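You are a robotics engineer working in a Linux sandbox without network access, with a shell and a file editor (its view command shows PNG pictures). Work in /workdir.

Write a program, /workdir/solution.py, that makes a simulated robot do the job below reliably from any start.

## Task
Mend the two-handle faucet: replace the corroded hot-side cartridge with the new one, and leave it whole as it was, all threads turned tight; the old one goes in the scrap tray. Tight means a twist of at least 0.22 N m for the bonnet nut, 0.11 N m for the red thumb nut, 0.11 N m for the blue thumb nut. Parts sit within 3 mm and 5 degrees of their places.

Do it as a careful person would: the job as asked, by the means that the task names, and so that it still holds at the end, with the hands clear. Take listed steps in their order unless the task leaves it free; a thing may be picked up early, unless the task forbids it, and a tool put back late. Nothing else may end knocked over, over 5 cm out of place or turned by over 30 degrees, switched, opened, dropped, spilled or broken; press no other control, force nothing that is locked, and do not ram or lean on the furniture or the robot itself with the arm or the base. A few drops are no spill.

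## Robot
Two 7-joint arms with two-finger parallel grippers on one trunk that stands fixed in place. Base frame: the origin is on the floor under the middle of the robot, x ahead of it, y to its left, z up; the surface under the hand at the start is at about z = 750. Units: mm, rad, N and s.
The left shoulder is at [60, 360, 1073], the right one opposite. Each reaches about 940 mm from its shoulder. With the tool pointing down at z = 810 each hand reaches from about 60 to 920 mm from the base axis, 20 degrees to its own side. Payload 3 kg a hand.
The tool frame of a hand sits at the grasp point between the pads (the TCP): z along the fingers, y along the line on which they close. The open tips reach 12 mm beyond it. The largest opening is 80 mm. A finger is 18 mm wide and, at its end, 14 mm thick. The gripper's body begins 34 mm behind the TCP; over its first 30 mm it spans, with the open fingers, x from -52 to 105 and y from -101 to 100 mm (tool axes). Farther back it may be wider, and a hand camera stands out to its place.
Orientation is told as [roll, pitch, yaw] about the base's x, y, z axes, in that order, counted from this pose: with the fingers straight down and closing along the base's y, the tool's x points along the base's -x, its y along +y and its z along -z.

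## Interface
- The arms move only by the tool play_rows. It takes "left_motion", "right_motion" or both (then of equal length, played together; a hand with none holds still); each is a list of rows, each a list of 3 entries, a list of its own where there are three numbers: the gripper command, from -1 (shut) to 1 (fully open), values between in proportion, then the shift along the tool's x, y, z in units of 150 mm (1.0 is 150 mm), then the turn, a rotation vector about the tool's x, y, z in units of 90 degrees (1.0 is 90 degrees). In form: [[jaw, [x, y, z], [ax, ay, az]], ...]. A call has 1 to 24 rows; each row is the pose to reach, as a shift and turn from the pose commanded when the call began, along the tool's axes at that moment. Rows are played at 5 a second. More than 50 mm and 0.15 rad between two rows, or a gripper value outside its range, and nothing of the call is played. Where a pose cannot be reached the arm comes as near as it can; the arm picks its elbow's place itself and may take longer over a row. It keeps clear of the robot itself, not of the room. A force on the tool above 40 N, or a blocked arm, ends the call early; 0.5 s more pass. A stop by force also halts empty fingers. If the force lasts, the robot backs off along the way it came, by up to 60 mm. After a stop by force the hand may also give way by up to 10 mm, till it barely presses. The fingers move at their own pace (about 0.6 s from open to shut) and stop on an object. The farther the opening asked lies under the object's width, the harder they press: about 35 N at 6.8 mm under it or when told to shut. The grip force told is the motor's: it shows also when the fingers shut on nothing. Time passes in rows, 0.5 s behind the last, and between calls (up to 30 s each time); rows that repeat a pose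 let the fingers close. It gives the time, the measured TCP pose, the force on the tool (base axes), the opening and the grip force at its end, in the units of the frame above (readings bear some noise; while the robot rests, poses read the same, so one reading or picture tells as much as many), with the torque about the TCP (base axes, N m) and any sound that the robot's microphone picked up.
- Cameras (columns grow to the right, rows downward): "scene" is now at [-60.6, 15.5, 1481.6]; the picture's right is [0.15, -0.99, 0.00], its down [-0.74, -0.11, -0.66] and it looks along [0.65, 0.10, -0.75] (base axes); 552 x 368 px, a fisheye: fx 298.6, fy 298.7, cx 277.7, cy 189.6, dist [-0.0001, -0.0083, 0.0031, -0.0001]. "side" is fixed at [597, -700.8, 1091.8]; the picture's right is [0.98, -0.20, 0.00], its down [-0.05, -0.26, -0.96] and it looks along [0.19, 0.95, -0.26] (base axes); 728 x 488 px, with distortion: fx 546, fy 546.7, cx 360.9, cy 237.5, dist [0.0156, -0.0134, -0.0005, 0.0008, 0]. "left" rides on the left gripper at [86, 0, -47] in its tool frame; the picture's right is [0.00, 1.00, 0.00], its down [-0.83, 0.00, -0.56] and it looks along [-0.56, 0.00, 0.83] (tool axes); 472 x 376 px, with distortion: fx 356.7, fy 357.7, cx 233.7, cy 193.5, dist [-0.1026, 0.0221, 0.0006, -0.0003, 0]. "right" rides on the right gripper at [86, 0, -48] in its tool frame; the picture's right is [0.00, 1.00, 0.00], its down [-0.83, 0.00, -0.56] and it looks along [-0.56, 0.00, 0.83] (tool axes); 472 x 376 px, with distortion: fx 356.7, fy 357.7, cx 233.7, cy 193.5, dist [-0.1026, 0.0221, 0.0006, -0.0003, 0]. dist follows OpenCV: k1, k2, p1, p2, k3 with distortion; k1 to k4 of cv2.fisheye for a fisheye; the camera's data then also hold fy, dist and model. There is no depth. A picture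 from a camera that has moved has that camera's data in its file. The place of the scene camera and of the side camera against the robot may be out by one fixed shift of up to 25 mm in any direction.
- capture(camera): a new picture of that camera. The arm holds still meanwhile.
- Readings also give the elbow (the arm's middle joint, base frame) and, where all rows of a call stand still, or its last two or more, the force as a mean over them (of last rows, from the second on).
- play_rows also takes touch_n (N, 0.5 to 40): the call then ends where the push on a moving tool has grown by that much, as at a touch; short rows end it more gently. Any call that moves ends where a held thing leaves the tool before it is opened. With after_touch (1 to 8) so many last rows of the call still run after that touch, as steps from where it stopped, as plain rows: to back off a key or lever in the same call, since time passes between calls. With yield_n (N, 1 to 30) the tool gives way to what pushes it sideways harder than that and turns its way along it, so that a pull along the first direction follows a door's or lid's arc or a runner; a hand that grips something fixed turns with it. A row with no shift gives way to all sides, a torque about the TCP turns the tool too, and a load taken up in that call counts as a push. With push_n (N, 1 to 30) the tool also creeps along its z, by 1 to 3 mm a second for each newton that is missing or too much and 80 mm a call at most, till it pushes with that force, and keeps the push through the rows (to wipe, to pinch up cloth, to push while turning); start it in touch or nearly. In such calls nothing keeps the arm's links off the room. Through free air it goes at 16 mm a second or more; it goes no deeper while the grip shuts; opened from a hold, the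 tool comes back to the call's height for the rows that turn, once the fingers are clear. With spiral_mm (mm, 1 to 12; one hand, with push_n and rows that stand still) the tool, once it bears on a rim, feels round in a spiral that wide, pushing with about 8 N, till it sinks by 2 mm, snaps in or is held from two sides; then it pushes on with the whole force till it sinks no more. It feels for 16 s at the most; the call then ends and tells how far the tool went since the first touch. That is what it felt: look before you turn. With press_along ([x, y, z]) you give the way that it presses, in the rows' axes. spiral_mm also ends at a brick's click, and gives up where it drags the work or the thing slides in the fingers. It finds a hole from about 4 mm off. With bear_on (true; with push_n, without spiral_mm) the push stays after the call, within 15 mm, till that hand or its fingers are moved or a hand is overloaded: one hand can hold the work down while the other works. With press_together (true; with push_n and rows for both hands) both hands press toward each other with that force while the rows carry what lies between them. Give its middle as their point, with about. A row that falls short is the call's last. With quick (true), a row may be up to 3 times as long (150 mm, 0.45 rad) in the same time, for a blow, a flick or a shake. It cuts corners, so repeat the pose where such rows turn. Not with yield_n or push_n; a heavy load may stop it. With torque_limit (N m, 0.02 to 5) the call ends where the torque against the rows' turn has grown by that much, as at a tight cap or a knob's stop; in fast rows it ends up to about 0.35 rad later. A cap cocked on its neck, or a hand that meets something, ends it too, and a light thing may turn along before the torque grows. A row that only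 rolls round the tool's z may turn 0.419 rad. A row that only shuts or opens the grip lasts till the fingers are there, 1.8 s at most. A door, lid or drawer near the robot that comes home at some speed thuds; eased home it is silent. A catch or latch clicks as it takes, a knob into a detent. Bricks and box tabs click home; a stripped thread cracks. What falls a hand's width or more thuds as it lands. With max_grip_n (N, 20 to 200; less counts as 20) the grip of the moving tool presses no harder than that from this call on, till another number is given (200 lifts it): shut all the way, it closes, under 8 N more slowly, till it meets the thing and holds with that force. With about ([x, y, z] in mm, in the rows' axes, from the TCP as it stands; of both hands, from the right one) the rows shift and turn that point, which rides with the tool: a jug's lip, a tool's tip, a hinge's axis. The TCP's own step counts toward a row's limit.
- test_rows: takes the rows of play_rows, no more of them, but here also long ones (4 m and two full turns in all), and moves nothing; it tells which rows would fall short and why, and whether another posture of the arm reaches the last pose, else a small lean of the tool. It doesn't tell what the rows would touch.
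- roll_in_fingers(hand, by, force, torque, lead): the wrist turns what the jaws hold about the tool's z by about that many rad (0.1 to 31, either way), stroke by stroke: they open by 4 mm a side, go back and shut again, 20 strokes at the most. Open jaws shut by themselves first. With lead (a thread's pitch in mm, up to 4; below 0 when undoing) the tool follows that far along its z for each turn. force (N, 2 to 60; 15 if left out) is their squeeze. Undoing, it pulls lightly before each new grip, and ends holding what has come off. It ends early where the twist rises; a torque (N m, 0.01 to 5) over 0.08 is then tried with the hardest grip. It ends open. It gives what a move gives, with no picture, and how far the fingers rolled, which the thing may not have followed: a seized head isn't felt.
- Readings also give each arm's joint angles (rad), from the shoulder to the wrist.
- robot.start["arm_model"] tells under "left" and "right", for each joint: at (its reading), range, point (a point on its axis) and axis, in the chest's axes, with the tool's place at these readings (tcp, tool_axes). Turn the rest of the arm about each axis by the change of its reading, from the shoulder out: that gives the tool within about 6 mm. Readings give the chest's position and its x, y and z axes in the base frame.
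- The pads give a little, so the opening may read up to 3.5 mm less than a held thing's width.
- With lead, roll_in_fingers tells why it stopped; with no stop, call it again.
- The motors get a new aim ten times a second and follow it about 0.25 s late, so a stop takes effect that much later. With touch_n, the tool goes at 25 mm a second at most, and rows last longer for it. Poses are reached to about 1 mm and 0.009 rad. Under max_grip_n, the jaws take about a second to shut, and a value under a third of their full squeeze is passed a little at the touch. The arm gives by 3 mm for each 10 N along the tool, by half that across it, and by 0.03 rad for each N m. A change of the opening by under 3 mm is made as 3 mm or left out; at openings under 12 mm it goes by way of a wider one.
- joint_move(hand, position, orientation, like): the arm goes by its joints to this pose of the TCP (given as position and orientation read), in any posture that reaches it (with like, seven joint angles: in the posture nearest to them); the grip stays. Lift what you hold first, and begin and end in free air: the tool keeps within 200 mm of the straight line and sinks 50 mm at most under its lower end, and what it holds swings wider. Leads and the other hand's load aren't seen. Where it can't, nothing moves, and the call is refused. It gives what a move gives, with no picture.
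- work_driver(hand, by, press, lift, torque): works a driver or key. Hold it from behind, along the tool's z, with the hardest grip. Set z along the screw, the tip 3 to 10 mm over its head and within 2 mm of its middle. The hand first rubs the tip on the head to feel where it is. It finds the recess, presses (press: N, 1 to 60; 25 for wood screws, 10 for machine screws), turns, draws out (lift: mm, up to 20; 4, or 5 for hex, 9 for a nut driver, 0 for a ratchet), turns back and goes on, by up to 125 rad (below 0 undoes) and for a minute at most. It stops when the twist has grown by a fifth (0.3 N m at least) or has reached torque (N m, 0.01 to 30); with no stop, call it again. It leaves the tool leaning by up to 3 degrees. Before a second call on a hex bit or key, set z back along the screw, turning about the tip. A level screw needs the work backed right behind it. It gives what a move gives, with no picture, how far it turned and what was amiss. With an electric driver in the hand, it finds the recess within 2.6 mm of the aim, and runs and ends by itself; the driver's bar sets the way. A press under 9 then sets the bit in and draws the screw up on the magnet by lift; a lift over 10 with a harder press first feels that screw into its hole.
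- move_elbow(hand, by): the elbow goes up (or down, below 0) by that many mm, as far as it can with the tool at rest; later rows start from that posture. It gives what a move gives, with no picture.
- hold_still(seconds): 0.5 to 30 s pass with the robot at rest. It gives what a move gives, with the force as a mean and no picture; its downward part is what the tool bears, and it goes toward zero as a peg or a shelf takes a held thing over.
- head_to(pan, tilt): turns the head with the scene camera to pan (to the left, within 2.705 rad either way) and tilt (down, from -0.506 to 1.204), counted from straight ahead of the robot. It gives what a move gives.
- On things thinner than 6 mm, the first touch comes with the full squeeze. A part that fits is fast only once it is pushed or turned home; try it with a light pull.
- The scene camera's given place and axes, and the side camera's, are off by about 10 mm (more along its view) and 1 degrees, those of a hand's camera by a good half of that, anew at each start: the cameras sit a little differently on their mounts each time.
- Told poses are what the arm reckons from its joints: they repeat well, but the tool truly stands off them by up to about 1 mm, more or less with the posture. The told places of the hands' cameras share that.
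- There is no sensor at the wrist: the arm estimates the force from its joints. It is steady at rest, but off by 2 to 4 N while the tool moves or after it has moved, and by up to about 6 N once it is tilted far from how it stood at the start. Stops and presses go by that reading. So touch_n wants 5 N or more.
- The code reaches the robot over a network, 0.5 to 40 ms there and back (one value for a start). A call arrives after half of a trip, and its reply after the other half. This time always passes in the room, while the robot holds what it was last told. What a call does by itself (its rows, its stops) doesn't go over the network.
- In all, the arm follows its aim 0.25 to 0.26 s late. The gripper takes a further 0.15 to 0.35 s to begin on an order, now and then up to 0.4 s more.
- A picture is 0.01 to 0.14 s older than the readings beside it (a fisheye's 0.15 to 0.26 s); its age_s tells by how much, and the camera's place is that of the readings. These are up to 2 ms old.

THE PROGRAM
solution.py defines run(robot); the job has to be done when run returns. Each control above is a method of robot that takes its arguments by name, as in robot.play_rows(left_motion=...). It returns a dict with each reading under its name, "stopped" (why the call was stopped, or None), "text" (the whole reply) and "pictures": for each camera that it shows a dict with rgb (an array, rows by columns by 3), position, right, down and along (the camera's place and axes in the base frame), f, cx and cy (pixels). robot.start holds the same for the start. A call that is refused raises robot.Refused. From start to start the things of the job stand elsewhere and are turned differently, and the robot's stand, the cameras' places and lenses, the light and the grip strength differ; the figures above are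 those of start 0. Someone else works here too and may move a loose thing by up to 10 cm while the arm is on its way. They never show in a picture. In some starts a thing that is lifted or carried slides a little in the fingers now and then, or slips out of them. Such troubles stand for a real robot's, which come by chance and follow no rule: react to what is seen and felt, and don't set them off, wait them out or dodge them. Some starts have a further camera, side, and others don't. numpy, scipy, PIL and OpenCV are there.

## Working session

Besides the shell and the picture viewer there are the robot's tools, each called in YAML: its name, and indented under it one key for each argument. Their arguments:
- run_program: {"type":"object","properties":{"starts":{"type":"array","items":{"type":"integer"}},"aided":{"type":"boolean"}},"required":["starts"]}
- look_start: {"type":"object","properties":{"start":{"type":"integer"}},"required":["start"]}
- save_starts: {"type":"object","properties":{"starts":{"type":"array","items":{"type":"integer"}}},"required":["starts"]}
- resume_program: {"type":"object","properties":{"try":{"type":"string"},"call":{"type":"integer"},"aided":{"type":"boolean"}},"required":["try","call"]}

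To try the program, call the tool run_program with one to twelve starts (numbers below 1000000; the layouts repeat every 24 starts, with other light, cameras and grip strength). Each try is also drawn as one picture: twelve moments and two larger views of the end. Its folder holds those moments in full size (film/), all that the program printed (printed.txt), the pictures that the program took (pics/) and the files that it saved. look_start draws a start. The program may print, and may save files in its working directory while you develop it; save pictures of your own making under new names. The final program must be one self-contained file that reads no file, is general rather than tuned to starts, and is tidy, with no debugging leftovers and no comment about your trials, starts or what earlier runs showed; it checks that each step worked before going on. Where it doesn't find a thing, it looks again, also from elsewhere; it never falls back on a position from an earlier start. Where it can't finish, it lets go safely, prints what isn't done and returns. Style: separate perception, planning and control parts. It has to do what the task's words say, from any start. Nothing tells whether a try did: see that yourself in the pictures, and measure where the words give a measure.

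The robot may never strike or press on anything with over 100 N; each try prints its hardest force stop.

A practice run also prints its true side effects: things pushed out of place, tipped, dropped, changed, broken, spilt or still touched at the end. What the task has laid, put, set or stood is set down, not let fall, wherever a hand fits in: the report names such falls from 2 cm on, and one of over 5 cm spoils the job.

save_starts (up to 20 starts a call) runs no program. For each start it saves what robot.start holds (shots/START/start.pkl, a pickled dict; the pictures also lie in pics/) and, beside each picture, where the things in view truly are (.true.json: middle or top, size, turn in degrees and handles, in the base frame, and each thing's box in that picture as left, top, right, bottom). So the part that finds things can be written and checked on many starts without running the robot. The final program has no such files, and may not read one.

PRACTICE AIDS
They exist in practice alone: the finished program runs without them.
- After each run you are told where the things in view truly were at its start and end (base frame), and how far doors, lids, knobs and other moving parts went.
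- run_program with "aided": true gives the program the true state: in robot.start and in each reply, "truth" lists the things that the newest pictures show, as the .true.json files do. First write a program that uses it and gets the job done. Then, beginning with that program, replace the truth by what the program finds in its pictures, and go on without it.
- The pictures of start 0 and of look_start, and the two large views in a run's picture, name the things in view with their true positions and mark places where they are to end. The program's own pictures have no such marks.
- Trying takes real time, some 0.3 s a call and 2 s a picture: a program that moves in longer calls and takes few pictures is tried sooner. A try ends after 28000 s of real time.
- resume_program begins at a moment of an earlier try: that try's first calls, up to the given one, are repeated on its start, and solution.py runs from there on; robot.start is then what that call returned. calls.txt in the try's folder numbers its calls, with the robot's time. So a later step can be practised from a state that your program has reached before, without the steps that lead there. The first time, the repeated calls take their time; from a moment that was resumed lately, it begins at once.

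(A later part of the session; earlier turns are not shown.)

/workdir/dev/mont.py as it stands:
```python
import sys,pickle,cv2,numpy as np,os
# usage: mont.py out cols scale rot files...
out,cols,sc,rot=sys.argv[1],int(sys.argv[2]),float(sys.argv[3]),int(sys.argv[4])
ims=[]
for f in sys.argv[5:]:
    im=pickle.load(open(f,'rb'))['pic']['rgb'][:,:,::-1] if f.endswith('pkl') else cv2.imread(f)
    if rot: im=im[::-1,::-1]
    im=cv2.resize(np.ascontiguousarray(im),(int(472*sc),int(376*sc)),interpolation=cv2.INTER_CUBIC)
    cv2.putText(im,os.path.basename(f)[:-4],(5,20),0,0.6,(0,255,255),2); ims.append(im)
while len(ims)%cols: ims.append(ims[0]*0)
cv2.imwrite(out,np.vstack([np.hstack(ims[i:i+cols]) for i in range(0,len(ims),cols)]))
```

resume_program:
  try: "004_start0"
  call: 13
  aided: true

```text
start 0: the program ran to its end; ended at 183 s after 50 calls; force stops 4, the hardest at 44 N; side effects: tap bell hot is still touched; picture: runs/005_start0/film.png
truly, at the start (base frame, mm): two-handle faucet middle [730.0, 60.0, 816.0], turned -90.0 degrees; new cartridge middle [773.0, 296.0, 790.0], turned -3.0 degrees; trim cover middle [773.0, 162.0, 818.0], turned -90.0 degrees; faucet handle middle [773.0, 162.0, 852.0], turned -90.0 degrees; trim cover middle [773.0, -42.0, 818.0], turned -90.0 degrees; faucet handle middle [773.0, -42.0, 852.0], turned -90.0 degrees; red thumb nut middle [773.0, 162.0, 874.0], turned -90.0 degrees; blue thumb nut middle [773.0, -42.0, 874.0], turned -90.0 degrees; scrap tray inside top [740.0, -180.0, 754.0], turned -90.0 degrees; spares dish middle [773.0, 296.0, 757.0], turned -93.0 degrees; scrap tray middle [740.0, -180.0, 761.0], turned -90.0 degrees
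truly, at the end (base frame, mm): two-handle faucet middle [731.0, 60.0, 816.0], turned -90.0 degrees; new cartridge middle [773.0, 296.0, 790.0], turned -3.0 degrees; trim cover middle [775.0, 161.0, 901.0], turned -89.0 degrees; faucet handle middle [620.0, 240.0, 763.0], turned -91.0 degrees; trim cover middle [774.0, -42.0, 818.0], turned -90.0 degrees; faucet handle middle [774.0, -42.0, 852.0], turned -90.0 degrees; bonnet nut middle [773.0, 162.0, 817.0], turned -90.0 degrees; red thumb nut middle [615.0, 157.0, 758.0], turned 88.0 degrees; blue thumb nut middle [774.0, -42.0, 874.0], turned -90.0 degrees; corroded hot-side cartridge middle [773.0, 161.0, 838.0], turned -90.0 degrees; scrap tray inside top [740.0, -180.0, 754.0], turned -90.0 degrees; spares dish middle [773.0, 296.0, 757.0], turned -93.0 degrees; faucet leaflet middle [1089.0, 22.0, 883.0], turned -92.0 degrees; scrap tray middle [740.0, -180.0, 761.0], turned -90.0 degrees; folded grey t-shirt middle [837.0, -9.0, 529.0], turned -1.0 degrees
truly, parts that move: brown carton back bottom flap turns from 90 (shut) to 0 (open) degrees: 0 at the start, 0 to 0 on the way, 0 at the end; brown carton front bottom flap turns from 90 (shut) to 0 (open) degrees: 0 at the start, 0 to 0 on the way, 0 at the end; brown carton left bottom flap turns from 90 (shut) to 0 (open) degrees: 0 at the start, 0 to 0 on the way, 0 at the end
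2 -0.21 -0.03] q=[0.239, 0.869, 0.04, 1.363, -0.021, 0.878, 0.264] stop=None ['stops so far: 2, the hardest at 40 N']
     T trim cover [773.0, 161.0, 819.0] [49.0, 49.0, 33.0] yaw -89.0 tilt 0 [802.0, 835.0]
[lift] t=172.5 p=[776.5 160.8 840.8] rpy=[-0.023, -0.035, -0.012] gap=48.1 gf=20.1 F=[-1.3 -0.2  5. ] M=[ 0.19  0.08 -0.11] q=[0.239, 0.866, 0.04, 1.367, -0.021, 0.869, 0.264] stop=stopped in row 3 (left hand): the force on the tool passed its limit at 44 N (the readings are from after the stop); the commanded pose is now the measured one ['stops so far: 3, the hardest at 44 N', 'stopped in row 3 (left hand): the force on the tool passed its limit at 44 N (the readings are from after the stop); the commanded pose is now the measured one']
[lift] t=174.0 p=[777.  160.9 840.5] rpy=[-0.023, -0.041, -0.012] gap=48.1 gf=21.1 F=[-8.8  3.1 27.2] M=[ 0.3   0.35 -0.1 ] q=[0.239, 0.869, 0.038, 1.367, -0.021, 0.864, 0.265] stop=None ['stops so far: 3, the hardest at 44 N']
[lift] t=175.2 p=[777.5 161.  840.8] rpy=[-0.024, -0.043, -0.012] gap=48.1 gf=20.6 F=[-5.4 -0.4  6.3] M=[ 0.23  0.09 -0.15] q=[0.239, 0.866, 0.038, 1.372, -0.023, 0.859, 0.265] stop=stopped in row 3 (left hand): the force on the tool passed its limit at 43 N (the readings are from after the stop); the commanded pose is now the measured one ['stops so far: 4, the hardest at 44 N', 'stopped in row 3 (left hand): the force on the tool passed its limit at 43 N (the readings are from after the stop); the commanded pose is now the measured one']
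[lift] t=175.9 p=[777.5 161.  840.8] rpy=[-0.024, -0.043, -0.012] gap=48.1 gf=20.6 F=[-5.6 -0.4  6.7] M=[ 0.24  0.11 -0.16] q=[0.239, 0.866, 0.038, 1.372, -0.023, 0.857, 0.265] stop=None ['stops so far: 4, the hardest at 44 N']
[lift] t=177.8 p=[777.3 160.9 855.5] rpy=[-0.024, -0.045, -0.012] gap=48.1 gf=21.2 F=[-3.3  1.2  0.3] M=[ 0.05  0.07 -0.08] q=[0.239, 0.84, 0.038, 1.377, -0.023, 0.876, 0.265] stop=None ['stops so far: 4, the hardest at 44 N']
[lift] t=182.7 p=[778.  160.8 922.5] rpy=[-0.024, -0.047, -0.012] gap=48.1 gf=20.3 F=[-0.9 -0.3  0.6] M=[-0.09 -0.15 -0.1 ] q=[0.237, 0.742, 0.04, 1.367, -0.019, 0.981, 0.265] stop=None ['stops so far: 4, the hardest at 44 N']
     T trim cover [775.0, 161.0, 901.0] [49.0, 49.0, 33.0] yaw -89.0 tilt 2 [883.0, 918.0]
     T bonnet nut [773.0, 162.0, 817.0] [36.0, 36.0, 18.0] yaw -90.0 tilt 0 [808.0, 826.0]
     T corroded hot-side cartridge [773.0, 161.0, 838.0] [24.0, 24.0, 73.0] yaw -90.0 tilt 0 [802.0, 875.0]
```

```bash
cd /workdir; ls runs; R=$(ls -d runs/* | tail -1); sed 's/ q=\[[^]]*\]//' $R/printed.txt | grep -v two-handle
```

```text
003_start0
004_start0
005_start0
[up] t=132.7 p=[773.  162.1 930.3] rpy=[-0.003, 0.007, 1.749] gap=21.5 gf=20.6 F=[-0.6  1.3  2.1] M=[-0.08 -0.01 -0.06] stop=None []
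     T red thumb nut [773.0, 162.0, 925.0] [22.0, 22.0, 17.0] yaw -171.0 tilt 1 [916.0, 934.0]
     T corroded hot-side cartridge [773.0, 162.0, 838.0] [24.0, 24.0, 73.0] yaw -90.0 tilt 0 [802.0, 875.0]
     T red thumb nut [772.0, 163.0, 925.0] [22.0, 22.0, 17.0] yaw 89.0 tilt 1 [916.0, 934.0]
     T corroded hot-side cartridge [773.0, 162.0, 838.0] [24.0, 24.0, 73.0] yaw -90.0 tilt 0 [802.0, 875.0]
[touch] t=139.6 p=[620.1 161.4 807.4] rpy=[-0.011, -0.005, -0.012] gap=21.5 gf=21.0 F=[-0.7  0.   0.3] M=[-0.04 -0.06 -0.06] stop=stopped in row 1 (left hand): the force on the tool passed its limit at 40 N (the readings are from after the stop); the commanded pose is now the measured one ['stops so far: 2, the hardest at 40 N', 'stopped in row 1 (left hand): the force on the tool passed its limit at 40 N (the readings are from after the stop); the commanded pose is now the measured one']
     T red thumb nut [619.0, 162.0, 802.0] [22.0, 22.0, 17.0] yaw 88.0 tilt 1 [793.0, 811.0]
     T red thumb nut [615.0, 157.0, 758.0] [22.0, 22.0, 17.0] yaw 88.0 tilt 0 [750.0, 767.0]
     T faucet handle [773.0, 161.0, 852.0] [44.0, 44.0, 27.0] yaw -89.0 tilt 4 [837.0, 868.0]
     T red thumb nut [615.0, 157.0, 758.0] [22.0, 22.0, 17.0] yaw 88.0 tilt 0 [750.0, 767.0]
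     T corroded hot-side cartridge [773.0, 162.0, 838.0] [24.0, 24.0, 73.0] yaw -90.0 tilt 0 [802.0, 875.0]
[at] t=146.0 p=[772.5 162.7 857.4] rpy=[-0.011, -0.006, -0.012] gap=80.0 gf=0.1 F=[-1.2 -3.   1.5] M=[ 0.45 -0.18 -0.01] stop=None ['stops so far: 2, the hardest at 40 N']
[grip] t=148.5 p=[772.6 161.5 857.5] rpy=[-0.012, -0.007, -0.014] gap=43.8 gf=17.9 F=[-2.9 -2.6  4.1] M=[ 0.19 -0.15 -0.05] stop=None ['stops so far: 2, the hardest at 40 N']
     T faucet handle [773.0, 162.0, 852.0] [44.0, 44.0, 27.0] yaw -91.0 tilt 1 [839.0, 866.0]
[lift] t=149.2 p=[772.5 161.7 858.9] rpy=[-0.01, -0.007, -0.014] gap=43.8 gf=17.3 F=[ 0.2 -2.7 -0.8] M=[ 0.09 -0.05 -0.07] stop=None ['stops so far: 2, the hardest at 40 N']
[lift] t=150.1 p=[772.6 161.9 862.6] rpy=[-0.012, -0.007, -0.014] gap=43.8 gf=17.5 F=[ 1.6 -2.8 -1.1] M=[ 0.05  0.05 -0.03] stop=None ['stops so far: 2, the hardest at 40 N']
[lift] t=151.0 p=[772.5 161.8 867.8] rpy=[-0.012, -0.005, -0.014] gap=43.8 gf=17.3 F=[-0.3 -2.1 -1.7] M=[-0.1   0.07 -0.18] stop=None ['stops so far: 2, the hardest at 40 N']
[lift] t=152.1 p=[772.3 161.8 876.3] rpy=[-0.012, -0.007, -0.014] gap=43.8 gf=17.7 F=[-0.2 -4.9 -1.9] M=[ 0.15 -0.08 -0.17] stop=None ['stops so far: 2, the hardest at 40 N']
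[lift] t=153.6 p=[772.5 162.9 890.9] rpy=[-0.011, -0.007, -0.014] gap=43.8 gf=17.8 F=[ 0.1 -0.3 -0.5] M=[-0.06  0.03 -0.13] stop=None ['stops so far: 2, the hardest at 40 N']
[lift] t=156.1 p=[772.3 162.7 920.2] rpy=[-0.011, -0.007, -0.014] gap=43.8 gf=17.5 F=[ 0.   0.4 -1.7] M=[-0.09 -0.04 -0.22] stop=None ['stops so far: 2, the hardest at 40 N']
     T trim cover [772.0, 162.0, 818.0] [49.0, 49.0, 33.0] yaw -89.0 tilt 0 [802.0, 835.0]
     T faucet handle [773.0, 163.0, 915.0] [44.0, 44.0, 27.0] yaw -91.0 tilt 1 [901.0, 929.0]
     T corroded hot-side cartridge [773.0, 162.0, 838.0] [24.0, 24.0, 73.0] yaw -90.0 tilt 0 [802.0, 875.0]
[touch] t=160.7 p=[619.9 239.6 768.8] rpy=[-0.011, -0.007, -0.014] gap=43.8 gf=17.4 F=[ 0.3 -0.2  1.1] M=[0.19 0.03 0.08] stop=stopped in row 1 (left hand): the force on the tool changed by as much as was asked; the commanded pose now lies on the row's line, as far along as the tool got ['stops so far: 2, the hardest at 40 N', "stopped in row 1 (left hand): the force on the tool changed by as much as was asked; the commanded pose now lies on the row's line, as far along as the tool got"]
     T faucet handle [620.0, 240.0, 764.0] [44.0, 44.0, 27.0] yaw -91.0 tilt 0 [750.0, 777.0]
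     T faucet handle [620.0, 240.0, 763.0] [44.0, 44.0, 27.0] yaw -91.0 tilt 0 [750.0, 777.0]
     T trim cover [772.0, 162.0, 818.0] [49.0, 49.0, 33.0] yaw -89.0 tilt 0 [802.0, 835.0]
     T corroded hot-side cartridge [773.0, 162.0, 838.0] [24.0, 24.0, 73.0] yaw -90.0 tilt 0 [802.0, 875.0]
[at] t=168.1 p=[774.7 161.  840.4] rpy=[-0.017, -0.033, -0.014] gap=79.8 gf=0.1 F=[-10.4   3.4  32.5] M=[-0.13 -0.34 -0.01] stop=None ['stops so far: 2, the hardest at 40 N']
[grip] t=171.4 p=[774.9 160.8 840.4] rpy=[-0.023, -0.029, -0.012] gap=48.1 gf=21.2 F=[-9.2  2.3 30. ] M=[-0.02 -0.21 -0.03] stop=None ['stops so far: 2, the hardest at 40 N']
     T trim cover [773.0, 161.0, 819.0] [49.0, 49.0, 33.0] yaw -89.0 tilt 0 [802.0, 835.0]
[lift] t=172.5 p=[776.5 160.8 840.8] rpy=[-0.023, -0.035, -0.012] gap=48.1 gf=20.1 F=[-1.3 -0.2  5. ] M=[ 0.19  0.08 -0.11] stop=stopped in row 3 (left hand): the force on the tool passed its limit at 44 N (the readings are from after the stop); the commanded pose is now the measured one ['stops so far: 3, the hardest at 44 N', 'stopped in row 3 (left hand): the force on the tool passed its limit at 44 N (the readings are from after the stop); the commanded pose is now the measured one']
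[lift] t=174.0 p=[777.  160.9 840.5] rpy=[-0.023, -0.041, -0.012] gap=48.1 gf=21.1 F=[-8.8  3.1 27.2] M=[ 0.3   0.35 -0.1 ] stop=None ['stops so far: 3, the hardest at 44 N']
[lift] t=175.2 p=[777.5 161.  840.8] rpy=[-0.024, -0.043, -0.012] gap=48.1 gf=20.6 F=[-5.4 -0.4  6.3] M=[ 0.23  0.09 -0.15] stop=stopped in row 3 (left hand): the force on the tool passed its limit at 43 N (the readings are from after the stop); the commanded pose is now the measured one ['stops so far: 4, the hardest at 44 N', 'stopped in row 3 (left hand): the force on the tool passed its limit at 43 N (the readings are from after the stop); the commanded pose is now the measured one']
[lift] t=175.9 p=[777.5 161.  840.8] rpy=[-0.024, -0.043, -0.012] gap=48.1 gf=20.6 F=[-5.6 -0.4  6.7] M=[ 0.24  0.11 -0.16] stop=None ['stops so far: 4, the hardest at 44 N']
[lift] t=177.8 p=[777.3 160.9 855.5] rpy=[-0.024, -0.045, -0.012] gap=48.1 gf=21.2 F=[-3.3  1.2  0.3] M=[ 0.05  0.07 -0.08] stop=None ['stops so far: 4, the hardest at 44 N']
[lift] t=182.7 p=[778.  160.8 922.5] rpy=[-0.024, -0.047, -0.012] gap=48.1 gf=20.3 F=[-0.9 -0.3  0.6] M=[-0.09 -0.15 -0.1 ] stop=None ['stops so far: 4, the hardest at 44 N']
     T trim cover [775.0, 161.0, 901.0] [49.0, 49.0, 33.0] yaw -89.0 tilt 2 [883.0, 918.0]
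     T bonnet nut [773.0, 162.0, 817.0] [36.0, 36.0, 18.0] yaw -90.0 tilt 0 [808.0, 826.0]
     T corroded hot-side cartridge [773.0, 161.0, 838.0] [24.0, 24.0, 73.0] yaw -90.0 tilt 0 [802.0, 875.0]
```

```bash
cd /workdir; R=runs/005_start0; python3 dev/mont.py pics/a.png 3 1.3 1 $R/b0.pkl $R/b3.pkl $R/b4.pkl $R/b8.pkl $R/b10.pkl $R/b11.pkl $R/b12.pkl $R/b14.pkl $R/b15.pkl; cat $R/calls.txt | tr '\n' ';'
```

```text
1 2.9 s play_rows;2 5.2 s play_rows;3 5.2 s capture;4 7.3 s play_rows;5 7.3 s capture;6 42.1 s roll_in_fingers;7 42.1 s capture;8 75.8 s roll_in_fingers;9 75.8 s capture;10 111.5 s roll_in_fingers;11 111.5 s capture;12 131.1 s roll_in_fingers;13 131.1 s capture;14 132.7 s play_rows;15 132.7 s capture;16 135.8 s play_rows;17 135.8 s capture;18 137.1 s play_rows;19 138.6 s play_rows;20 139.6 s play_rows;21 139.6 s capture;22 140.7 s play_rows;23 141.4 s play_rows;24 141.4 s capture;25 142.5 s play_rows;26 144.0 s play_rows;27 144.0 s capture;28 144.7 s play_rows;29 144.7 s capture;30 146.0 s play_rows;31 146.0 s capture;32 148.5 s play_rows;33 148.5 s capture;34 149.2 s play_rows;35 150.1 s play_rows;36 151.0 s play_rows;37 152.1 s play_rows;38 153.6 s play_rows;39 156.1 s play_rows;40 156.1 s capture;41 157.7 s play_rows;42 158.9 s play_rows;43 160.7 s play_rows;44 160.7 s capture;45 161.8 s play_rows;46 162.9 s play_rows;47 162.9 s capture;48 164.0 s play_rows;49 165.5 s play_rows;50 165.5 s capture;51 166.4 s play_rows;52 166.4 s capture;53 168.1 s play_rows;54 168.1 s capture;55 171.4 s play_rows;56 171.4 s capture;57 172.5 s play_rows;58 174.0 s play_rows;59 175.2 s play_rows;60 175.9 s play_rows;61 177.8 s play_rows;62 182.7 s play_rows;63 182.7 s capture;
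```

View /workdir/pics/a.png

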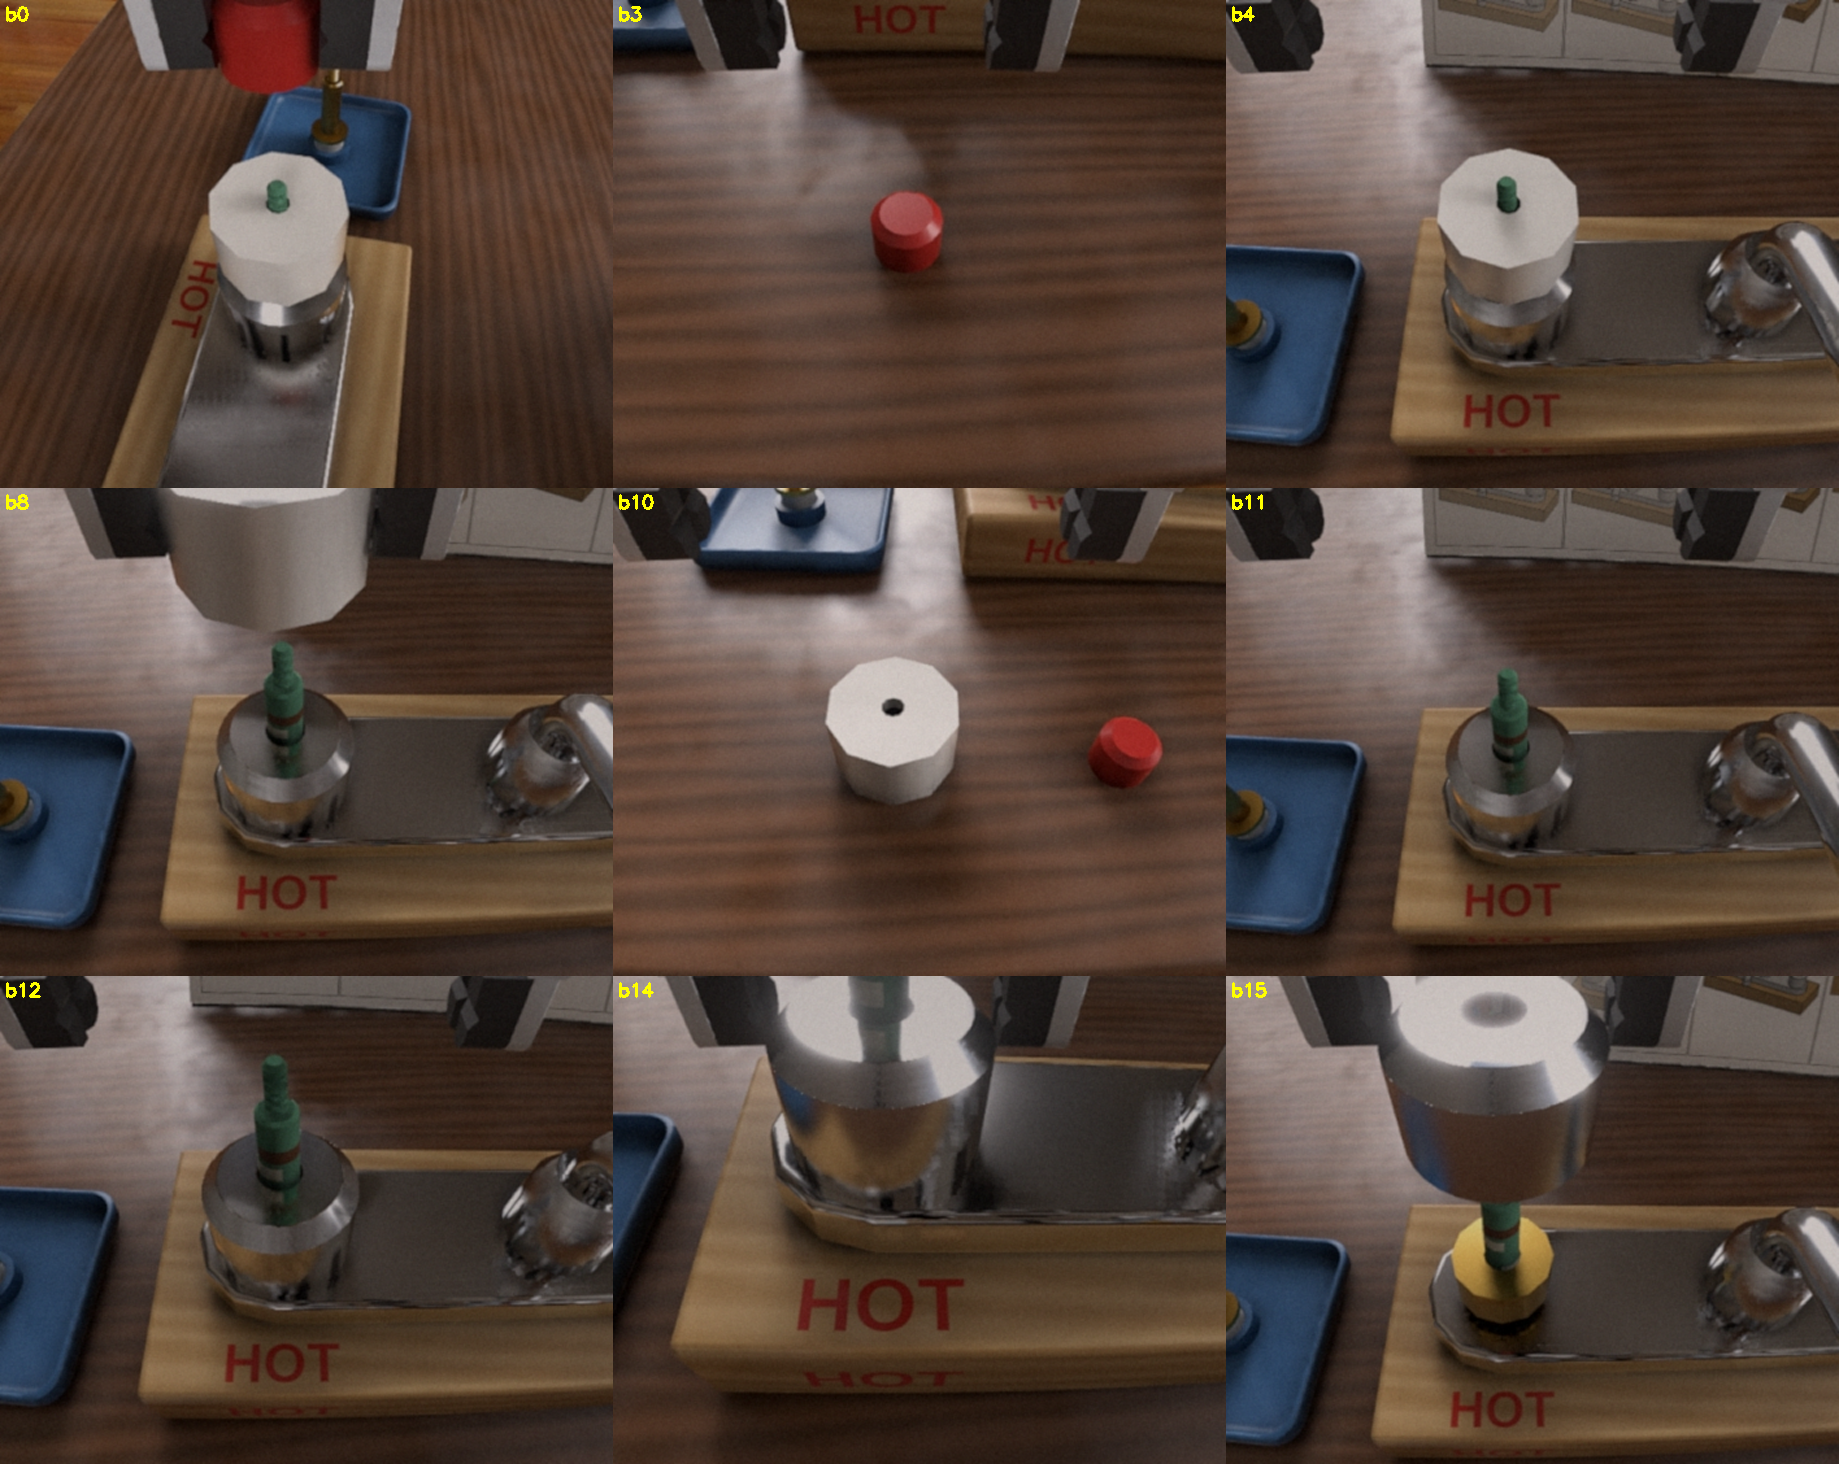

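View /workdir/runs/005_start0/film.png

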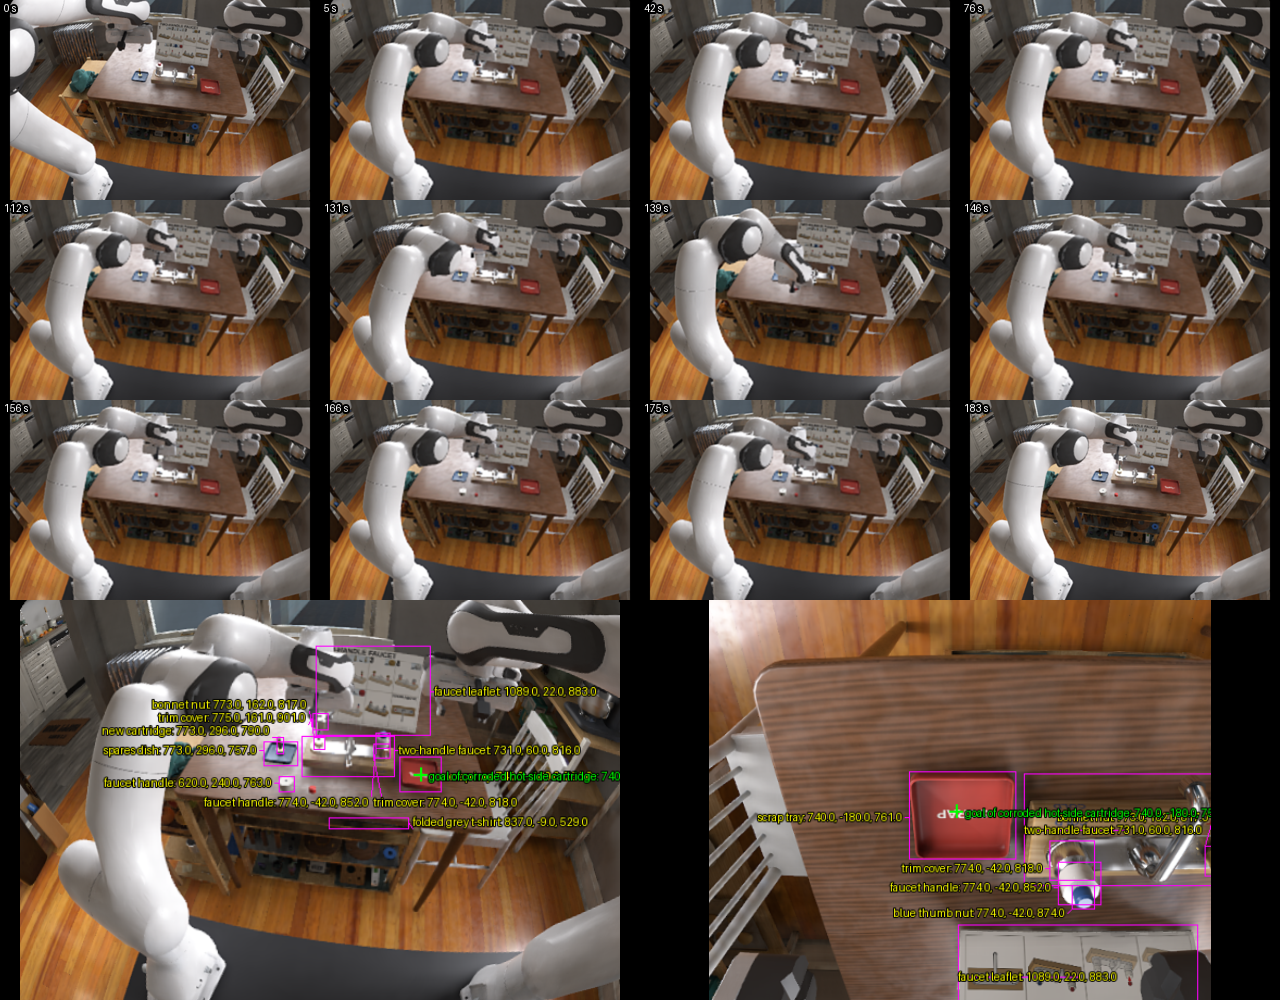

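```bash
cd /workdir; cat > dev/kin.py <<'E'
import numpy as np,pickle
from scipy.spatial.transform import Rotation as Rot
d=pickle.load(open('/workdir/shots/0/start.pkl','rb'))
class Kin:
    def __init__(s,side):
        m=d['arm_model'][side]; s.at=np.array(m['at']); s.rng=np.array(m['range']); s.pt=np.array(m['point'])+[0,0,1073]; s.ax=np.array(m['axis']); s.ax/=np.linalg.norm(s.ax,axis=1)[:,None]
        s.tcp=np.array(m['tcp'])+[0,0,1073]; s.R=np.array(m['tool_axes']).T
    def fk(s,q):
        R=np.eye(3); t=np.zeros(3); P=[];A=[]
        for i in range(7):
            P.append(R@s.pt[i]+t); A.append(R@s.ax[i])
            Ri=Rot.from_rotvec(s.ax[i]*(q[i]-s.at[i])).as_matrix()
            t=t+R@(s.pt[i]-Ri@s.pt[i]); R=R@Ri
        return R@s.tcp+t,R@s.R,np.array(P),np.array(A)
    def ik(s,p,R,q,it=60,margin=0.03):
        q=np.array(q,float)
        for _ in range(it):
            pp,RR,P,A=s.fk(q)
            e=np.r_[(p-pp)/300,Rot.from_matrix(R@RR.T).as_rotvec()]
            if np.linalg.norm(e)<1e-4: break
            J=np.vstack([np.cross(A,pp-P).T/300,A.T])
            free=np.ones(7,bool)
            for k in range(3):
                Jf=J*free
                dq=Jf.T@np.linalg.solve(Jf@Jf.T+1e-3*np.eye(6),e)
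                bad=((q+dq<s.rng[:,0]+margin)&(dq<0)|(q+dq>s.rng[:,1]-margin)&(dq>0))&free
                if not bad.any(): break
                free&=~bad
            dq*=min(1,0.3/np.abs(dq).max()) if np.abs(dq).max()>0 else 1
            q=np.clip(q+dq,s.rng[:,0]+margin,s.rng[:,1]-margin)
        return q,np.linalg.norm(e)
def tilted(phi,th,up=True):
    u=np.array([np.cos(phi),np.sin(phi),0]); z=-(u*np.sin(th)+np.array([0,0,np.cos(th)]))
    x=-u*np.cos(th)+np.array([0,0,np.sin(th)])
    if not up: x=-x
    return np.c_[x,np.cross(z,x),z]
if __name__=='__main__':
    np.set_printoptions(precision=2,suppress=True,linewidth=150)
    K=Kin('left')
    for y in (62,162,262):
      G=np.array([773,y,820.])
      for th in (45,55):
        for up,q7,phis in ((True,-3.0,range(170,50,-10)),(True,1.5,range(60,171,10)),(False,0,range(170,50,-10))):
            print('y',y,'th',th,'up',up)
            q=np.array([0.15,0.8,0.1,1.35,-0.1,1.0,q7])
            for ph in phis:
                R=tilted(np.radians(ph),np.radians(th),up)
                q,e=K.ik(G-6*R[:,2],R,q)
                if y==162 and th==45: print('   ',ph,q,round(e,3),K.fk(q)[2][3].round(),K.fk(q)[2][4].round())
                else: print(ph,'ok' if e<2e-3 else '--',end='; ')
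            print()
E
python3 dev/kin.py
```

```text
y 62 th 45 up True
170 ok; 160 ok; 150 ok; 140 ok; 130 ok; 120 ok; 110 --; 100 --; 90 --; 80 --; 70 --; 60 --; 
y 62 th 45 up True
60 --; 70 --; 80 --; 90 --; 100 --; 110 --; 120 --; 130 --; 140 --; 150 --; 160 --; 170 ok; 
y 62 th 45 up False
170 ok; 160 ok; 150 ok; 140 ok; 130 ok; 120 ok; 110 ok; 100 ok; 90 ok; 80 ok; 70 ok; 60 --; 
y 62 th 55 up True
170 --; 160 --; 150 --; 140 --; 130 --; 120 --; 110 --; 100 --; 90 --; 80 --; 70 --; 60 --; 
y 62 th 55 up True
60 --; 70 ok; 80 ok; 90 ok; 100 ok; 110 ok; 120 ok; 130 ok; 140 ok; 150 ok; 160 ok; 170 ok; 
y 62 th 55 up False
170 --; 160 --; 150 --; 140 --; 130 --; 120 --; 110 --; 100 ok; 90 ok; 80 ok; 70 ok; 60 --; 
y 162 th 45 up True
    170 [ 0.5   0.86 -0.29  1.86 -0.18 -0.34 -2.73] 0.0 [ 327.  241. 1218.] [575. 233. 914.]
    160 [ 0.26  0.85 -0.08  1.83 -0.43 -0.36 -2.79] 0.0 [ 344.  292. 1219.] [587. 262. 912.]
    150 [-0.02  0.89  0.18  1.78 -0.73 -0.3  -2.84] 0.0 [ 357.  352. 1210.] [604. 289. 911.]
    140 [-0.39  1.03  0.58  1.71 -1.05 -0.12 -2.97] 0.0 [ 361.  435. 1176.] [620. 310. 909.]
    130 [-0.65  1.26  0.93  1.7  -1.1   0.14 -3.34] 0.0 [ 351.  499. 1123.] [624. 313. 910.]
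    120 [-0.68  1.26  0.96  1.74 -1.21  0.17 -3.34] 0.131 [ 347.  507. 1125.] [617. 312. 916.]
    110 [-0.7   1.26  0.97  1.77 -1.31  0.18 -3.34] 0.264 [ 345.  511. 1126.] [609. 310. 917.]
    100 [-0.71  1.26  0.97  1.8  -1.41  0.17 -3.34] 0.397 [ 344.  513. 1126.] [602. 307. 913.]
    90 [-0.7   1.26  0.95  1.81 -1.51  0.14 -3.34] 0.53 [ 344.  512. 1125.] [595. 306. 904.]
    80 [-0.68  1.26  0.91  1.81 -1.63  0.07 -3.34] 0.66 [ 347.  509. 1122.] [591. 307. 890.]
    70 [-0.67  1.26  0.9   1.82 -1.73  0.05 -3.34] 0.787 [ 348.  507. 1121.] [587. 305. 885.]
    60 [-0.33  0.95  0.53  1.66 -2.2  -0.25 -2.73] 0.886 [ 355.  418. 1199.] [643. 309. 955.]

y 162 th 45 up True
    60 [-0.09  1.3   0.43  0.75  0.3   1.48  1.07] 0.0 [ 386.  355. 1086.] [ 766.  305. 1000.]
    70 [-0.16  1.14  0.44  1.07  0.38  1.23  1.13] 0.0 [ 380.  376. 1136.] [741. 306. 997.]
    80 [-0.2   1.05  0.45  1.27  0.46  1.02  1.18] 0.0 [ 372.  385. 1166.] [715. 301. 994.]
    90 [-0.22  0.98  0.47  1.43  0.55  0.83  1.23] 0.0 [ 364.  390. 1188.] [690. 292. 991.]
    100 [-0.23  0.93  0.49  1.54  0.65  0.64  1.27] 0.0 [ 358.  390. 1203.] [667. 278. 989.]
    110 [-0.24  0.9   0.52  1.63  0.76  0.46  1.31] 0.0 [ 353.  388. 1213.] [647. 259. 987.]
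    120 [-0.24  0.89  0.57  1.69  0.87  0.28  1.34] 0.0 [ 351.  385. 1218.] [631. 237. 985.]
    130 [-0.24  0.9   0.62  1.71  0.98  0.09  1.35] 0.0 [ 352.  382. 1217.] [619. 212. 984.]
    140 [-0.26  0.95  0.71  1.7   1.08 -0.11  1.34] 0.0 [ 357.  382. 1207.] [613. 184. 985.]
    150 [-0.31  1.06  0.88  1.66  1.11 -0.36  1.33] 0.0 [ 367.  391. 1181.] [612. 156. 985.]
    160 [-0.22  1.05  0.8   1.68  0.98 -0.48  1.66] 0.0 [ 368.  369. 1181.] [596. 133. 965.]
    170 [-0.    0.97  0.55  1.66  1.01 -0.5   1.96] 0.0 [ 360.  317. 1194.] [587. 112. 947.]

y 162 th 45 up False
    170 [ 0.48  0.86 -0.25  1.86 -0.11 -0.34  0.33] 0.0 [ 328.  244. 1219.] [572. 227. 912.]
    160 [ 0.24  0.85 -0.04  1.84 -0.36 -0.35  0.27] 0.0 [ 344.  295. 1220.] [583. 256. 911.]
    150 [-0.04  0.89  0.21  1.79 -0.66 -0.3   0.21] 0.0 [ 356.  355. 1210.] [599. 284. 910.]
    140 [-0.38  1.02  0.57  1.73 -0.96 -0.13  0.1 ] 0.0 [ 360.  431. 1179.] [616. 305. 909.]
    130 [-0.64  1.24  0.91  1.7  -1.05  0.12 -0.22] 0.0 [ 352.  495. 1128.] [622. 311. 910.]
    120 [-0.74  1.4   1.09  1.67 -1.    0.33 -0.55] 0.0 [ 344.  521. 1089.] [631. 315. 918.]
    110 [-0.77  1.5   1.2   1.61 -0.93  0.53 -0.82] 0.0 [ 341.  527. 1065.] [647. 322. 928.]
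    100 [-0.76  1.57  1.27  1.52 -0.86  0.72 -1.04] 0.0 [ 343.  521. 1050.] [667. 328. 939.]
    90 [-0.72  1.6   1.32  1.4  -0.8   0.92 -1.23] 0.0 [ 350.  507. 1043.] [690. 333. 950.]
    80 [-0.64  1.62  1.36  1.25 -0.75  1.11 -1.41] 0.0 [ 361.  483. 1041.] [715. 335. 961.]
    70 [-0.53  1.62  1.38  1.05 -0.72  1.32 -1.59] 0.0 [ 373.  449. 1041.] [741. 333. 972.]
    60 [-0.34  1.63  1.38  0.72 -0.69  1.55 -1.79] 0.0 [ 384.  388. 1040.] [767. 324. 984.]

y 162 th 55 up True
170 --; 160 --; 150 --; 140 --; 130 ok; 120 --; 110 --; 100 --; 90 --; 80 --; 70 --; 60 --; 
y 162 th 55 up True
60 --; 70 --; 80 --; 90 --; 100 --; 110 --; 120 --; 130 --; 140 ok; 150 ok; 160 ok; 170 ok; 
y 162 th 55 up False
170 --; 160 --; 150 --; 140 --; 130 --; 120 --; 110 ok; 100 ok; 90 ok; 80 ok; 70 ok; 60 --; 
y 262 th 45 up True
170 ok; 160 ok; 150 ok; 140 ok; 130 ok; 120 --; 110 --; 100 --; 90 --; 80 --; 70 --; 60 --; 
y 262 th 45 up True
60 ok; 70 ok; 80 ok; 90 ok; 100 ok; 110 ok; 120 ok; 130 ok; 140 ok; 150 ok; 160 ok; 170 ok; 
y 262 th 45 up False
170 ok; 160 ok; 150 ok; 140 ok; 130 ok; 120 ok; 110 ok; 100 ok; 90 ok; 80 ok; 70 ok; 60 ok; 
y 262 th 55 up True
170 --; 160 --; 150 --; 140 --; 130 ok; 120 --; 110 --; 100 --; 90 --; 80 --; 70 --; 60 --; 
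y 262 th 55 up True
60 --; 70 ok; 80 ok; 90 ok; 100 ok; 110 ok; 120 ok; 130 ok; 140 ok; 150 ok; 160 --; 170 --; 
y 262 th 55 up False
170 --; 160 --; 150 --; 140 --; 130 --; 120 ok; 110 ok; 100 ok; 90 ok; 80 ok; 70 ok; 60 --; 
```

```bash
cd /workdir; cat > dev/base.py <<'E'
import numpy as np, cv2, pickle, os, time
from scipy.spatial.transform import Rotation as Rot
np.set_printoptions(precision=2,suppress=True,linewidth=200)
R0=np.diag([-1.,1.,-1.]); T0=time.time()
def rot_of(rpy): return Rot.from_euler('xyz',rpy).as_matrix()@R0
def rpy_of(R): return Rot.from_matrix(R@R0.T).as_euler('xyz')
def down(yaw=0,pitch=0,roll=0):
    return Rot.from_euler('z',yaw).as_matrix()@Rot.from_euler('xy',[roll,pitch]).as_matrix()@R0
def lean(phi,th): return down(np.radians(phi),np.radians(th))
class Arm:
    def __init__(s,robot,side):
        s.robot=robot; s.side=side; s.take(robot.start); s.sync()
        s.jaw=min(1,s.gap/40-1) if abs(s.last[side+'_finger_force'])<3 else -1.0
    def sync(s): s.cp,s.cR=s.p.copy(),s.R.copy()
    def take(s,r):
        s.last=r; h=s.side
        s.p=np.array(r[h+'_position'],float); s.R=rot_of(r[h+'_orientation']); s.gap=r[h+'_finger_gap']
        s.F=np.array(r[h+'_ft_force']); s.M=np.array(r[h+'_moment']); s.q=np.array(r[h+'_joint angles'])
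        return r
    def show(s,tag=''):
        r=s.last
        ex=[l[:150] for l in r['text'].split('\n') if not l.startswith(('left_','right_','chest','head','clock','left joints','right joints','stops so far'))]
        print(f"[{tag}] t={r['clock']} rt={time.time()-T0:.0f} p={s.p} dp={s.p-s.cp} dR={Rot.from_matrix(s.R@s.cR.T).as_rotvec()*57.3} gap={s.gap} gf={r[s.side+'_finger_force']} F={s.F} M={s.M} q={s.q}",*ex)
    def path(s,poses,**k):
        """poses: (p,R,jaw)"""
        while poses:
            part,poses=poses[:24],poses[24:]
            rows=[[float(j),list(s.cR.T@(p-s.cp)/150),list(Rot.from_matrix(s.cR.T@R).as_rotvec()/(np.pi/2))] for p,R,j in part]
            r=s.take(s.robot.play_rows(**{s.side+'_motion':rows},**k))
            s.jaw=part[-1][2]
            if r['stopped'] or 'out of reach' in r['text']:
                s.sync(); return r
            s.cp,s.cR=np.array(part[-1][0],float),part[-1][1]
            if 'push_n' in k or 'yield_n' in k: s.sync()
        return r
    def line(s,p,R,step=40,rstep=0.14,p0=None,Ra=None):
        p0=s.cp if p0 is None else p0; Ra=s.cR if Ra is None else Ra
        d=p-p0; w=Rot.from_matrix(Ra.T@R).as_rotvec()
        n=max(1,int(np.ceil(max(np.linalg.norm(d)/step,np.linalg.norm(w)/rstep))))
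        return [(p0+d*i/n,Ra@Rot.from_rotvec(w*i/n).as_matrix(),s.jaw) for i in range(1,n+1)]
    def move(s,p=None,R=None,step=40,rstep=0.14,jaw=None,hold=0,**k):
        p=s.cp if p is None else np.array(p,float); R=s.cR if R is None else R
        if jaw is not None: s.jaw=jaw
        P=s.line(p,R,step,rstep)
        return s.path(P+P[-1:]*hold,**k)
    def goto(s,p,R=None,**k):
        p=np.array(p,float); R=s.cR if R is None else R
        s.move(p,R,**k); s.fix(p,R)
    def fix(s,p,R,n=2):
        for _ in range(n):
            e=p-s.p; w=Rot.from_matrix(R@s.R.T)
            if np.linalg.norm(e)<0.4 and w.magnitude()<0.005: break
            s.move(s.cp+e,w.as_matrix()@s.cR)
    def grip(s,width,**k):
        s.jaw=float(np.clip(width/40-1,-1,1))
        return s.path([(s.cp,s.cR,s.jaw)],**k)
    def jm(s,p,R,**k):
        s.take(s.robot.joint_move(hand=s.side,position=list(map(float,p)),orientation=list(rpy_of(R)),**k)); s.sync()
def tr(r,*names):
    for t in r.get('truth') or []:
        if any(t['name'].startswith(n) for n in names) and abs(t.get('centre',[0,0,0])[1]+42)>3: print('     T',t['name'],t.get('centre'),'yaw',t['yaw'],'tilt',t.get('tilt'),t.get('foot_top_z'))
def look(A,name,*names,cam=None):
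    r=A.robot.capture(camera=cam or A.side)
    pic=r['pictures'][cam or A.side]
    pickle.dump(dict(pic=pic,p=A.p,R=A.R,gap=A.gap,truth=r.get('truth')),open(name+'.pkl','wb'))
    tr(r,*names)
E
cat > dev/e4.py <<'E'
def run(robot):
    print(time.strftime('%X'))
    L=Arm(robot,'left'); Rr=Arm(robot,'right')
    L.move([560,100,990],down(0)); L.show('l')
    Rr.move([560,-170,1070],down(np.pi/2,-0.6)); Rr.show('r')
    Rr.move([560,-150,1070],down(np.pi/2,-0.98)); Rr.show('r')
    look(Rr,'h0'); Rr.show('pic')
    L.move([560,60,990],down(0),jaw=-0.1); L.show('l');  look(Rr,'h1')
    L.move([560,60,990],down(-np.pi/2)); L.show('l');  look(Rr,'h2')
    L.take(robot.hold_still(seconds=10)); L.show('hold')
    print(time.strftime('%X'))
E
cat dev/base.py dev/e4.py > solution.py
```

```text
(no output)
```

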